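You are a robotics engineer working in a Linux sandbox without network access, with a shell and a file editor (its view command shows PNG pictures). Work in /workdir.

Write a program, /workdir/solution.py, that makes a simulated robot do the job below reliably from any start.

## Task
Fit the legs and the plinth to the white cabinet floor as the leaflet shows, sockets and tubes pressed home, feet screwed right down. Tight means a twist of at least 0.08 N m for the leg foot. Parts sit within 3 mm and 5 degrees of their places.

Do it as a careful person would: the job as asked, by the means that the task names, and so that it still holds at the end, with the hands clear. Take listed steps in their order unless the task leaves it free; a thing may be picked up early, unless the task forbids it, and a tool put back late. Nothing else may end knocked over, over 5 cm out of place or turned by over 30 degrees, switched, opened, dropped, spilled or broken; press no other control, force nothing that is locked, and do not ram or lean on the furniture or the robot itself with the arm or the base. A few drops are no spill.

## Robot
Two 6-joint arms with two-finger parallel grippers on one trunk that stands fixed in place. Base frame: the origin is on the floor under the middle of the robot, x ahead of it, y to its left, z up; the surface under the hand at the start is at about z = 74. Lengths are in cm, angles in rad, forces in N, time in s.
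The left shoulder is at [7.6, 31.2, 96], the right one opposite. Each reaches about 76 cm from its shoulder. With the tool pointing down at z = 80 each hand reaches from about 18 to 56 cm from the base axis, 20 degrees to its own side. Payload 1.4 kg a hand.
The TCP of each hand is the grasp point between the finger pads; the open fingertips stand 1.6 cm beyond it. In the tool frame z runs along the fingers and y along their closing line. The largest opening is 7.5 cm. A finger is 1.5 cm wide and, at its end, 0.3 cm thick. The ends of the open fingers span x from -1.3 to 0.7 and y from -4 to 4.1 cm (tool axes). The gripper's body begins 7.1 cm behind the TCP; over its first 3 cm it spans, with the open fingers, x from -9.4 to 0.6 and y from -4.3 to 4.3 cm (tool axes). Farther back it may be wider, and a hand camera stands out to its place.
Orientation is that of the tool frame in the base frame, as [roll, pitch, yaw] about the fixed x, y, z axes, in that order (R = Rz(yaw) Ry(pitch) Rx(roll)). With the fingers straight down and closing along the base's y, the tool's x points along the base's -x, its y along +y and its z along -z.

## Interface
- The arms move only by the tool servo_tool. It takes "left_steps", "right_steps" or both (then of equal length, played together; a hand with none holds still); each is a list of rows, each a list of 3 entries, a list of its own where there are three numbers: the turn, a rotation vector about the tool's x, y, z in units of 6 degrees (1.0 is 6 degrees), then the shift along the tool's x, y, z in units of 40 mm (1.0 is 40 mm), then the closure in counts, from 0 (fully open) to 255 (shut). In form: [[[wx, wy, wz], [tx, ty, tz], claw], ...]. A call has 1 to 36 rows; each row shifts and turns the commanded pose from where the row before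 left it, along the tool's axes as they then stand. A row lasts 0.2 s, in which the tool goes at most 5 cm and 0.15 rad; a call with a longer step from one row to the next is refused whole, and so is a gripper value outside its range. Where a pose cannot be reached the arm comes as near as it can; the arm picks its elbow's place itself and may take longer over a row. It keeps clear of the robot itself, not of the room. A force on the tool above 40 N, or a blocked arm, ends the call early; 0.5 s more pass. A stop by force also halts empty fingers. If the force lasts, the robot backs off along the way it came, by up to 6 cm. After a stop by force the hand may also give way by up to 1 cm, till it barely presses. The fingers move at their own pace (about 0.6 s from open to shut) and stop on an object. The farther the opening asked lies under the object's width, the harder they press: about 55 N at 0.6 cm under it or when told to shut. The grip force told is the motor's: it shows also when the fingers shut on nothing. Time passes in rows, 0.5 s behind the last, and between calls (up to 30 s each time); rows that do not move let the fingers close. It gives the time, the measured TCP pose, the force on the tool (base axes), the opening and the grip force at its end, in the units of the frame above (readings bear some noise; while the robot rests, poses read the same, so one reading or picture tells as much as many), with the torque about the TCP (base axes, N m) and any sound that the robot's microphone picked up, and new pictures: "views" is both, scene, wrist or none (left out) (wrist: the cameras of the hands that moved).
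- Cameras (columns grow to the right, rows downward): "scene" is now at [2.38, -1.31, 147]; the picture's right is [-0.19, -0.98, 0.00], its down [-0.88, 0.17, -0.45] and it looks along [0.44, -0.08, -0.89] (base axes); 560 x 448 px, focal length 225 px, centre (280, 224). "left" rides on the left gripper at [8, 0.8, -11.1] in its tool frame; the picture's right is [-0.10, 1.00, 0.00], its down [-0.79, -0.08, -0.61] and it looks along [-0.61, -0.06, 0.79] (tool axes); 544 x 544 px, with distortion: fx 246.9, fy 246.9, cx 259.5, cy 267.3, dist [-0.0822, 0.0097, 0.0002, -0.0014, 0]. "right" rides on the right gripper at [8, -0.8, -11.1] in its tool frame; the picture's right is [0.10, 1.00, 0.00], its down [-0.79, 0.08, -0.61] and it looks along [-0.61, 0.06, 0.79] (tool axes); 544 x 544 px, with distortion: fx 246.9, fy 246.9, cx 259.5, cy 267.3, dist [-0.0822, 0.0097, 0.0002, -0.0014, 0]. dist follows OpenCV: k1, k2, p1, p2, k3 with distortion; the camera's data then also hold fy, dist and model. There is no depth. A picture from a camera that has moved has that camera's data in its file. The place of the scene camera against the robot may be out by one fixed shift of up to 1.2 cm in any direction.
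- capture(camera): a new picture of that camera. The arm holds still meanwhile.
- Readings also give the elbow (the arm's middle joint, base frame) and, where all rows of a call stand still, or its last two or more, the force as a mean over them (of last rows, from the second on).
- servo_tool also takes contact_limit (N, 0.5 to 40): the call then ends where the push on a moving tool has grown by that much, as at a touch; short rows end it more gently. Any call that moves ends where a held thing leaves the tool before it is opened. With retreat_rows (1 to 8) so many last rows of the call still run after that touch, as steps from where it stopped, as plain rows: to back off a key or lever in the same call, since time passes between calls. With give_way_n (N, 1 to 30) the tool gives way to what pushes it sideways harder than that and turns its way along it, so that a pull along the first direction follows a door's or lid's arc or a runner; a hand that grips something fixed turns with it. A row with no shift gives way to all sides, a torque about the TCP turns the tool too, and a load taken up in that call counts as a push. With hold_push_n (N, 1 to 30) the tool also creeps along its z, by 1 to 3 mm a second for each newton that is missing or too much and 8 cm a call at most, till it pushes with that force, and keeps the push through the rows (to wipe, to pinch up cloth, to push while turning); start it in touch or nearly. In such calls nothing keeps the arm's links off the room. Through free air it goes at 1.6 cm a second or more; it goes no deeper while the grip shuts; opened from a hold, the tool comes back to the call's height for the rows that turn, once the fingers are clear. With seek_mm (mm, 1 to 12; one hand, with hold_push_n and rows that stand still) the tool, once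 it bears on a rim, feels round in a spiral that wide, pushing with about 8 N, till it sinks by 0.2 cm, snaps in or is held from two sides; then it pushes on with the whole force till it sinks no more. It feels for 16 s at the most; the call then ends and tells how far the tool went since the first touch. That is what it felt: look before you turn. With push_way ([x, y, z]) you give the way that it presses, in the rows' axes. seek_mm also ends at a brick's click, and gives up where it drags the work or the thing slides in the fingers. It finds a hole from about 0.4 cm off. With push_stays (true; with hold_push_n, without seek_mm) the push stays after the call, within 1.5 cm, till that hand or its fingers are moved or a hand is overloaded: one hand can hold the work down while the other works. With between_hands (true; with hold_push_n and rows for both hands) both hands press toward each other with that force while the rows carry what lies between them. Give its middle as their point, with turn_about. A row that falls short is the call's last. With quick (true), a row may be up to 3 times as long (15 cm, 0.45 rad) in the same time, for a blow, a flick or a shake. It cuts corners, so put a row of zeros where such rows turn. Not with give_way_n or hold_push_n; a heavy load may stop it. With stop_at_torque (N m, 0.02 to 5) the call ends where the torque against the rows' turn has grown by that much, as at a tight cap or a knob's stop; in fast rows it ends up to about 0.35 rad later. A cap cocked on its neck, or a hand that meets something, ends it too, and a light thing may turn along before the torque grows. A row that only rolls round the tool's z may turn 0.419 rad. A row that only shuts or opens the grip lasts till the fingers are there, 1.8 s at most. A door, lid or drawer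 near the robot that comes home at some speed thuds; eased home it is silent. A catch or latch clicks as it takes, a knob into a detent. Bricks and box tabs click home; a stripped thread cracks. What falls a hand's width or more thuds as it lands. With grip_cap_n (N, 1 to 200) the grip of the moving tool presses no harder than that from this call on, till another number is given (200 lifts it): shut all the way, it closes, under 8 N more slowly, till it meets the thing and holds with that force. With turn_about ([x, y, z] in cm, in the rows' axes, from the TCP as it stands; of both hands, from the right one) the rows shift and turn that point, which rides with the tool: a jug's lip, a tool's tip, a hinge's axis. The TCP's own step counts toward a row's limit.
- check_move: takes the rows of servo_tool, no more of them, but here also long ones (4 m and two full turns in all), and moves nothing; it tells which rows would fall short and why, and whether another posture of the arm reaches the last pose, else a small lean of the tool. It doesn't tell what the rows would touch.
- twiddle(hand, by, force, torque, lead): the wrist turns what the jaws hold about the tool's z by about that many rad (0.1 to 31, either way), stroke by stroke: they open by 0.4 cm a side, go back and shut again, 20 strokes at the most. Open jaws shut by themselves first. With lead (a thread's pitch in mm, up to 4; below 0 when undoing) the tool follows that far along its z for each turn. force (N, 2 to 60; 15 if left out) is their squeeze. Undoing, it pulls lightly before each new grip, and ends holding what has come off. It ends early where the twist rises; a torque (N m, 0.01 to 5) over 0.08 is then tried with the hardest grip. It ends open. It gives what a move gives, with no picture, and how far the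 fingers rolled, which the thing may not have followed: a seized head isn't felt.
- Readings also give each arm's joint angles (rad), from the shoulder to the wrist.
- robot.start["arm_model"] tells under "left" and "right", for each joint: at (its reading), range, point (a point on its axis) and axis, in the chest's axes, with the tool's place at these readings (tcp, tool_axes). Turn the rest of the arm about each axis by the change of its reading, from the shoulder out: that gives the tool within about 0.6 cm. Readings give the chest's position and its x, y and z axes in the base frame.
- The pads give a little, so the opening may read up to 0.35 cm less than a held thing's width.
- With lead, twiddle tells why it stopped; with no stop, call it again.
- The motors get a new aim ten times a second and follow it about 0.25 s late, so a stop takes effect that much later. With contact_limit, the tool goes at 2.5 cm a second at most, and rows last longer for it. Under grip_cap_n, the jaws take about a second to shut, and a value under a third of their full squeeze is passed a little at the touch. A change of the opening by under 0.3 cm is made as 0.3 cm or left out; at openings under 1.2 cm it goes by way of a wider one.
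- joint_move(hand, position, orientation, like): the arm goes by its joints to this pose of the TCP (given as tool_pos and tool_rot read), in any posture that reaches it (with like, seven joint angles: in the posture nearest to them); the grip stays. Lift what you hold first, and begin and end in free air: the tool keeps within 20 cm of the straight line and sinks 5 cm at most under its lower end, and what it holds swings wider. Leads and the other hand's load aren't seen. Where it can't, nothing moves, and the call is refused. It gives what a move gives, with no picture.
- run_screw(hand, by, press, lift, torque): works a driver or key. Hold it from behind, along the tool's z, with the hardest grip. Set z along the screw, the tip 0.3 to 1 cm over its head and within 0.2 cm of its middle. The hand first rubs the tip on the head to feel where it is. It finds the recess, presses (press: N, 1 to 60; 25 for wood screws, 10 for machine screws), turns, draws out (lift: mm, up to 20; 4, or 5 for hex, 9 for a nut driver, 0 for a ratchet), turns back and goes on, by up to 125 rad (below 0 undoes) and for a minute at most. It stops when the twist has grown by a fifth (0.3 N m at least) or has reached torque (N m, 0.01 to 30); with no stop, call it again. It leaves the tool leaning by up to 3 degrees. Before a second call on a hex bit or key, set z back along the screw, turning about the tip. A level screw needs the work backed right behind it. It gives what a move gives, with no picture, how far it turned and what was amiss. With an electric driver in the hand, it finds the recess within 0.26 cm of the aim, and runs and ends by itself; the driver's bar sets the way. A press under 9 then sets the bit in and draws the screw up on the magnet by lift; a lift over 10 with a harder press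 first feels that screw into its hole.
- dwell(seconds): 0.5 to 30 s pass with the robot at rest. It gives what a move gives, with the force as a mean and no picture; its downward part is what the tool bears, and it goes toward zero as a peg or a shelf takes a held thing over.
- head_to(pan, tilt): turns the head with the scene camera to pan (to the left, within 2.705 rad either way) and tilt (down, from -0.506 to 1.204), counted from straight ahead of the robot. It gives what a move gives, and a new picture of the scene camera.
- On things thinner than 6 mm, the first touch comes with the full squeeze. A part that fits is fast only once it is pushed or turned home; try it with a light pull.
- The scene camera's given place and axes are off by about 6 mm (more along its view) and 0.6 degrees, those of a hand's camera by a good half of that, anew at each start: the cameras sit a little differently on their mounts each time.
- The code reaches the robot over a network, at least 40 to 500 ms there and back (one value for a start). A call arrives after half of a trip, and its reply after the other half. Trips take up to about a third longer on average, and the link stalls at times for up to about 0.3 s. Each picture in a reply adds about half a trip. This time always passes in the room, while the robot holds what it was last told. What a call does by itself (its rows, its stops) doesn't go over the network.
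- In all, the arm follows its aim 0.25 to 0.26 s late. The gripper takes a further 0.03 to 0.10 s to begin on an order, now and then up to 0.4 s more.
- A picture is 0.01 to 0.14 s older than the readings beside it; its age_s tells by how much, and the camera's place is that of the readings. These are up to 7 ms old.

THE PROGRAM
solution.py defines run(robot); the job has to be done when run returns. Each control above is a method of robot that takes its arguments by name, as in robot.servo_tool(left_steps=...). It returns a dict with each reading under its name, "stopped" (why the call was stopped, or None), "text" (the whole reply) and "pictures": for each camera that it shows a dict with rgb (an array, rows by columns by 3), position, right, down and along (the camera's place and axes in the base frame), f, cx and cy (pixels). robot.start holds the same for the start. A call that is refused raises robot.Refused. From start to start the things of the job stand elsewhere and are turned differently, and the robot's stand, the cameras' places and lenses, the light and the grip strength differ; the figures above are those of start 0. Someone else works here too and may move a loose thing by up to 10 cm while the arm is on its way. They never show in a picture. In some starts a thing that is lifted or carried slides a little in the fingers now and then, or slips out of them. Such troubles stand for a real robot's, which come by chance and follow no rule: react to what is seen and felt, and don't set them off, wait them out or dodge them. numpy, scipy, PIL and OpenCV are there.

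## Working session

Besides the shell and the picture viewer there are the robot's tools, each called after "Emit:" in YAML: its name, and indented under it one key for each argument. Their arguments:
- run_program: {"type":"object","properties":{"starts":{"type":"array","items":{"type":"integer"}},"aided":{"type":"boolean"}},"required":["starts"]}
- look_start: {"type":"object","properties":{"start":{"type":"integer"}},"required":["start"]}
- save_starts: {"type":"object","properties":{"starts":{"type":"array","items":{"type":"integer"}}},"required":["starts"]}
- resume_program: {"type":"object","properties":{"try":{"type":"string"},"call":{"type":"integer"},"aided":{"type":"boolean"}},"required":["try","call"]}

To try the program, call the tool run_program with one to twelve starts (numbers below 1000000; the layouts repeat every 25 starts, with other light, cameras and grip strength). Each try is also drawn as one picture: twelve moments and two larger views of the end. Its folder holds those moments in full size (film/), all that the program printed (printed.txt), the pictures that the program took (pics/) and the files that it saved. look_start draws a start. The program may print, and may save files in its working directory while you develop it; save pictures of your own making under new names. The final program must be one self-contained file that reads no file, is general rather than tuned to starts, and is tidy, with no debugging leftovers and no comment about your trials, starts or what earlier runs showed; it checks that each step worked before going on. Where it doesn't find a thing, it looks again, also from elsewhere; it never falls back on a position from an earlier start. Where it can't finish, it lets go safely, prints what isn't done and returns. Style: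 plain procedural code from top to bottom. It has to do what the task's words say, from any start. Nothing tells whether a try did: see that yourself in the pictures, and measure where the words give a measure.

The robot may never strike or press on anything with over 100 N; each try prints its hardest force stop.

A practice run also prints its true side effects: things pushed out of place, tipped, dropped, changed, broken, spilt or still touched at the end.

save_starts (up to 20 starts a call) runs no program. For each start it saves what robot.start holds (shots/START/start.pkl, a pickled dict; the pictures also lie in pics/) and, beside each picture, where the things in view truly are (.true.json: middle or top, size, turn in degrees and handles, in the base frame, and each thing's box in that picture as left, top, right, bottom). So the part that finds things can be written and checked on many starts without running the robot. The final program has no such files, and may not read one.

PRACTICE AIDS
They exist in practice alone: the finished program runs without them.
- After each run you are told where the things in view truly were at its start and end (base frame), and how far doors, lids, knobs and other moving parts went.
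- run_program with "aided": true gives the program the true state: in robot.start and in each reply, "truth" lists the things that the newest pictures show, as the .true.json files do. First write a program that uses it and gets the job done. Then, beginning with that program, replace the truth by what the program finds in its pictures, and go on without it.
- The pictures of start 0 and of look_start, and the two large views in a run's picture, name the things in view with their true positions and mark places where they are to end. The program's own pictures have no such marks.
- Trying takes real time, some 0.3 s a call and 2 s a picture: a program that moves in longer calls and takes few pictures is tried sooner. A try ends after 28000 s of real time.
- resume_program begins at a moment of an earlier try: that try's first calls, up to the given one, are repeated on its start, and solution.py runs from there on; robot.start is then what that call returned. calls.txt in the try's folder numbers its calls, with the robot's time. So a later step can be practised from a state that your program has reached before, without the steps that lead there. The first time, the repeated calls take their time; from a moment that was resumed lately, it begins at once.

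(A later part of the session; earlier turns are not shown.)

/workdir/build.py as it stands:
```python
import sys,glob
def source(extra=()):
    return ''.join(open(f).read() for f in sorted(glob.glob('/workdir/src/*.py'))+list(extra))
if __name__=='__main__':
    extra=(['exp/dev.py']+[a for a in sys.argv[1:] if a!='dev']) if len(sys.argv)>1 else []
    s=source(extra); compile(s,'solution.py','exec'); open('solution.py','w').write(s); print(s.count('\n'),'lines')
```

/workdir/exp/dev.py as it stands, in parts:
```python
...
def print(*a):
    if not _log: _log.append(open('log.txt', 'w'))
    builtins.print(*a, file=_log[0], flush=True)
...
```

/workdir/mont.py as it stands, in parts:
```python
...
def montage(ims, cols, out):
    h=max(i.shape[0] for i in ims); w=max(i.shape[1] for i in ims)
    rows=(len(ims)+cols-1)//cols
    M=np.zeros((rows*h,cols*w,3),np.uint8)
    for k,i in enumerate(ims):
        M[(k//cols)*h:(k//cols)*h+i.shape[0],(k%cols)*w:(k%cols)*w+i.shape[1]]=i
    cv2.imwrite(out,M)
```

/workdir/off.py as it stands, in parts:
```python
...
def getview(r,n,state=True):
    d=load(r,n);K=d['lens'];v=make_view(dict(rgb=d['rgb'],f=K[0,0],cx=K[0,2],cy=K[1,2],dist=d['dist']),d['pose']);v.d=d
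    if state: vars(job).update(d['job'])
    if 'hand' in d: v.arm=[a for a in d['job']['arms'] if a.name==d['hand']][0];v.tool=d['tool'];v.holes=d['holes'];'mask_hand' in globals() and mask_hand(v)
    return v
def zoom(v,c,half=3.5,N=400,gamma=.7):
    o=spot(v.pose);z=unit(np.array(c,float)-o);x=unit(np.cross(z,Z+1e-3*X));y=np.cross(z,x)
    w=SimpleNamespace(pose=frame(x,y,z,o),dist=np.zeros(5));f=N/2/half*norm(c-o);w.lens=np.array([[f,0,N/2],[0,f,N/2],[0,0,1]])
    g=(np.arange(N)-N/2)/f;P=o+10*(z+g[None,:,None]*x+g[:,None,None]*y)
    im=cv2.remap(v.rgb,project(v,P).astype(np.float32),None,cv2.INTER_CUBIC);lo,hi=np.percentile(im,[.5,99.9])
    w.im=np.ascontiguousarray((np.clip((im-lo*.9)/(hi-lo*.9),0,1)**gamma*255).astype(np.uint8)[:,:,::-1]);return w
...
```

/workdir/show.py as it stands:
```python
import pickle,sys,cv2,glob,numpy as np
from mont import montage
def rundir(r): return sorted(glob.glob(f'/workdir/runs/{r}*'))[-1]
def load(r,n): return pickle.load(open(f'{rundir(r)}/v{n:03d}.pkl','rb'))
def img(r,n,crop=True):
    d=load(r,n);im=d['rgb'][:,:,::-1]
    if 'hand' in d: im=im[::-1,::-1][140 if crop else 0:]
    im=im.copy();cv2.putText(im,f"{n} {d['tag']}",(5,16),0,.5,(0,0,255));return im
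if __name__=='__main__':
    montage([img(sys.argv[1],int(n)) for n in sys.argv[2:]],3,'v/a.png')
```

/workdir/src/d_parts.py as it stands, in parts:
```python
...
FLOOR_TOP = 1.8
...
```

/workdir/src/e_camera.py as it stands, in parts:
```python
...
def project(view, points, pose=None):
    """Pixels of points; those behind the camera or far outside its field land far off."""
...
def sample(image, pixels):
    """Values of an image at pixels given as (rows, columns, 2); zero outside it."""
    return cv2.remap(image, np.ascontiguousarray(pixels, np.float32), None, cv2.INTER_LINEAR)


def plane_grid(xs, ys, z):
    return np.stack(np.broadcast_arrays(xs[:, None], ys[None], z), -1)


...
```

View /workdir/v/a.png

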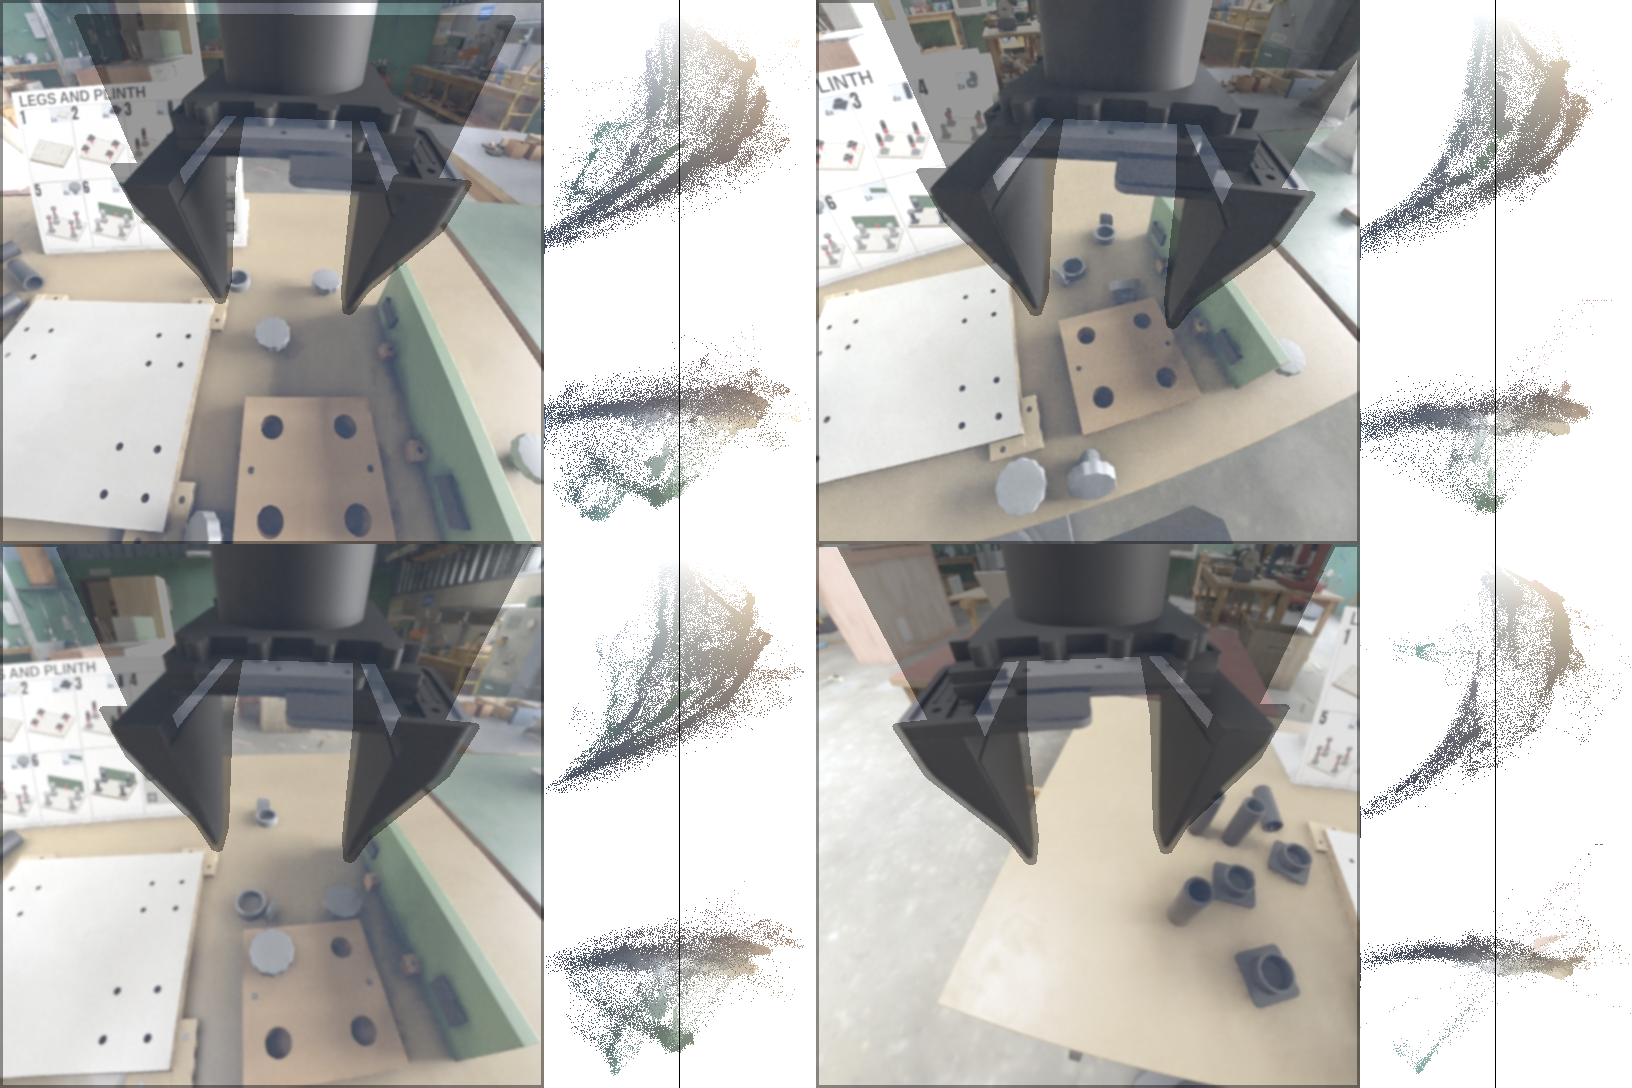

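```bash
cd /workdir && cat > t.py <<'E'
from off import *
CELL=.2
MAP=plane_grid(np.arange(-28,40,CELL),np.arange(-68,68,CELL),FLOOR_TOP)
ims=[]
for s,n,wn in ((16,5,1),(4,14,8),(13,12,8),(13,6,1),(20,5,1),(20,15,15),(8,6,1),(16,12,8)):
    v=getview(f'015_start{s}',wn);u=project(v,plane_grid(np.arange(-12,12.),np.arange(-14,14.),1.8));w=np.median(sample(v.rgb,u)[sample(v.free,u)>.99],0)
    v=getview(f'015_start{s}',n);u=project(v,MAP);sm=cv2.GaussianBlur(v.rgb,(0,0),.8);c=sample(sm,u);free=sample(v.free,u)>.99
    g=sm.mean(2);lo,hi=np.percentile(g,[5,15]);d=np.median(sm[(g>lo)&(g<hi)],0);print(s,n,w,d)
    L=c.mean(2,keepdims=True);e=(c-(d+(w-d)*(L-d.mean())/(w-d).mean()))/(L+1)
    warm=e[...,0]-e[...,2]
    im=cv2.applyColorMap((np.clip((warm+.1)/.4,0,1)*255).astype(np.uint8),cv2.COLORMAP_JET)*free[...,None]
    ims.append(im[::-1,::-1].astype(np.uint8))
montage(ims,2,'v/a.png')
E
python3 t.py
```

```text
16 5 [158.09 152.06 144.25] [42.49 43.96 47.34]
4 14 [207.06 197.53 182.  ] [65.03 62.3  60.65]
13 12 [138.5  137.91 133.9 ] [53.09 54.12 56.69]
13 6 [141.   144.09 141.84] [40.33 44.64 50.12]
20 5 [146.17 141.74 132.72] [41.59 43.53 46.49]
20 15 [147.52 146.83 140.37] [41.26 45.92 53.35]
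8 6 [174.04 170.94 165.02] [44.96 46.54 50.51]
16 12 [149.26 152.04 148.36] [55.4  59.68 62.27]
```

View /workdir/v/a.png

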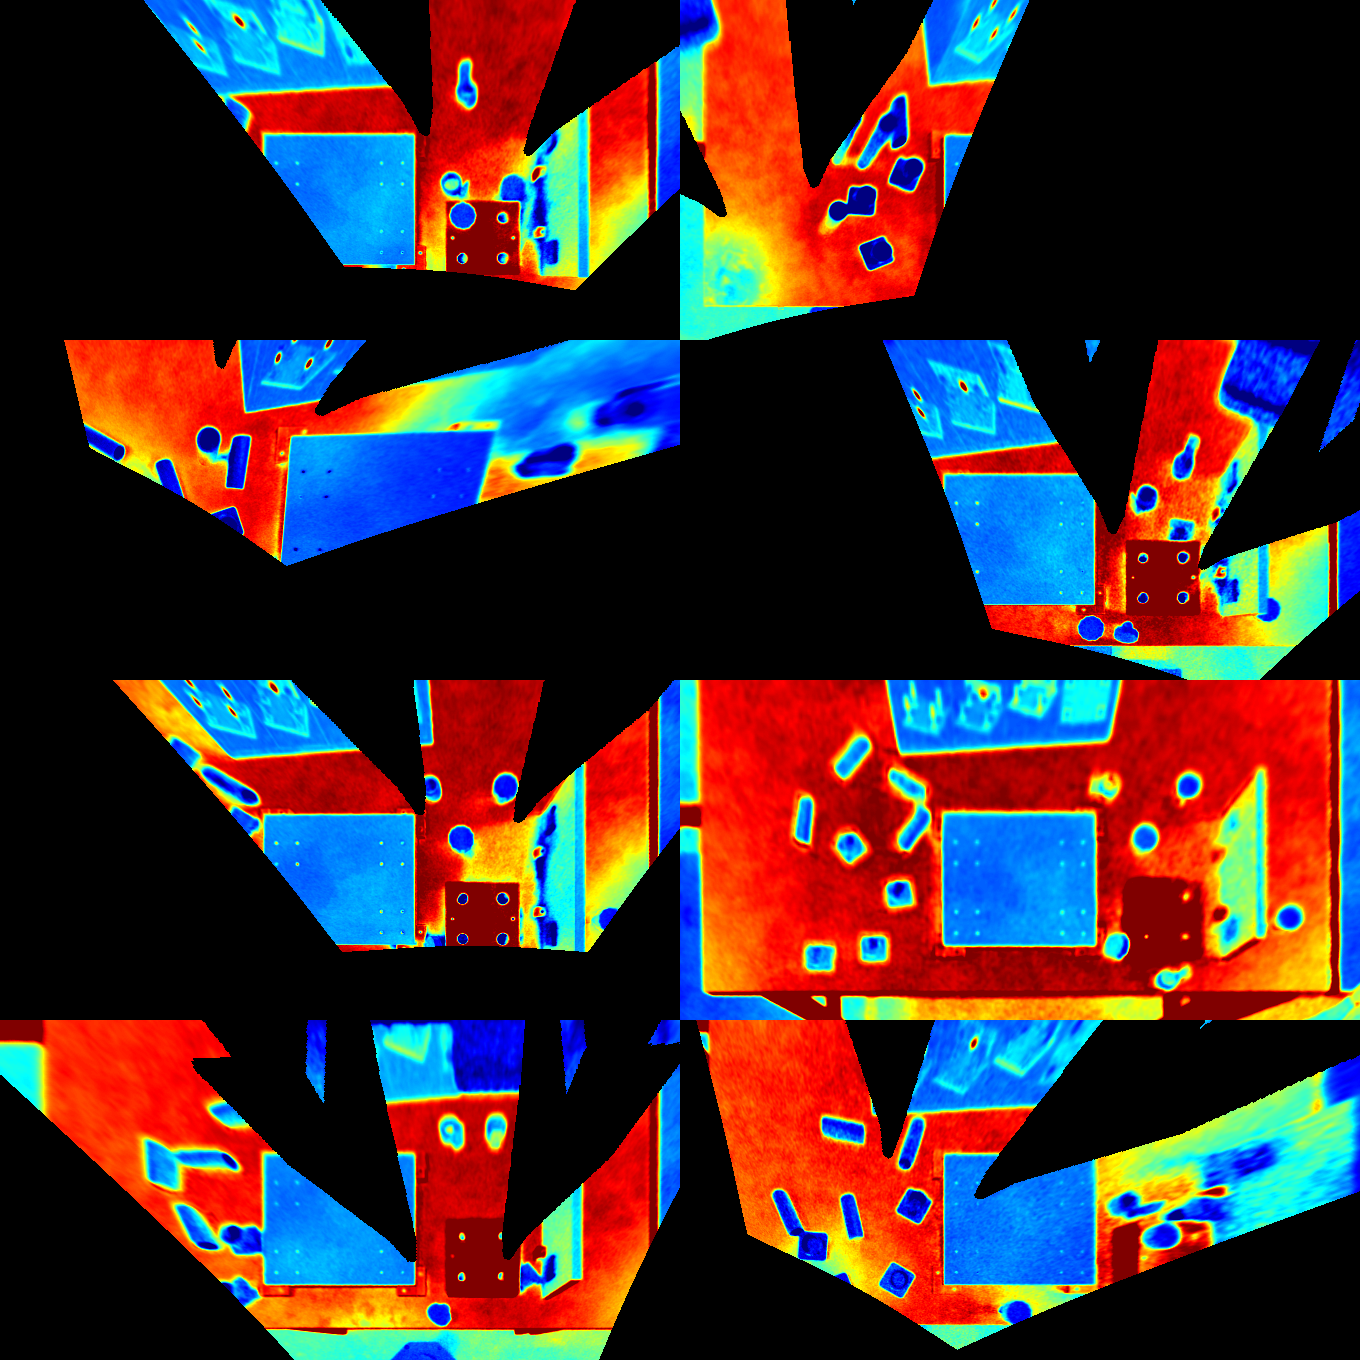

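```bash
cd /workdir && cat > t.py <<'E'
from off import *
ims=[]
for s,n,c,h in ((4,14,(28,18,5),18),(4,7,(28,-22,5),18),(13,7,(26,-15,5),18),(9,14,(26,20,5),18),(19,5,(-11,-41,4),4),(8,5,(-11,-41,4),4),(6,5,(-11,-41,4),4),(6,7,(-11,-41,4),4)):
    v=getview(f'015_start{s}',n);w=zoom(v,np.array(c),h,400,.7);ims.append(w.im)
montage(ims,4,'v/a.png')
E
python3 t.py
```

```text
(no output)
```

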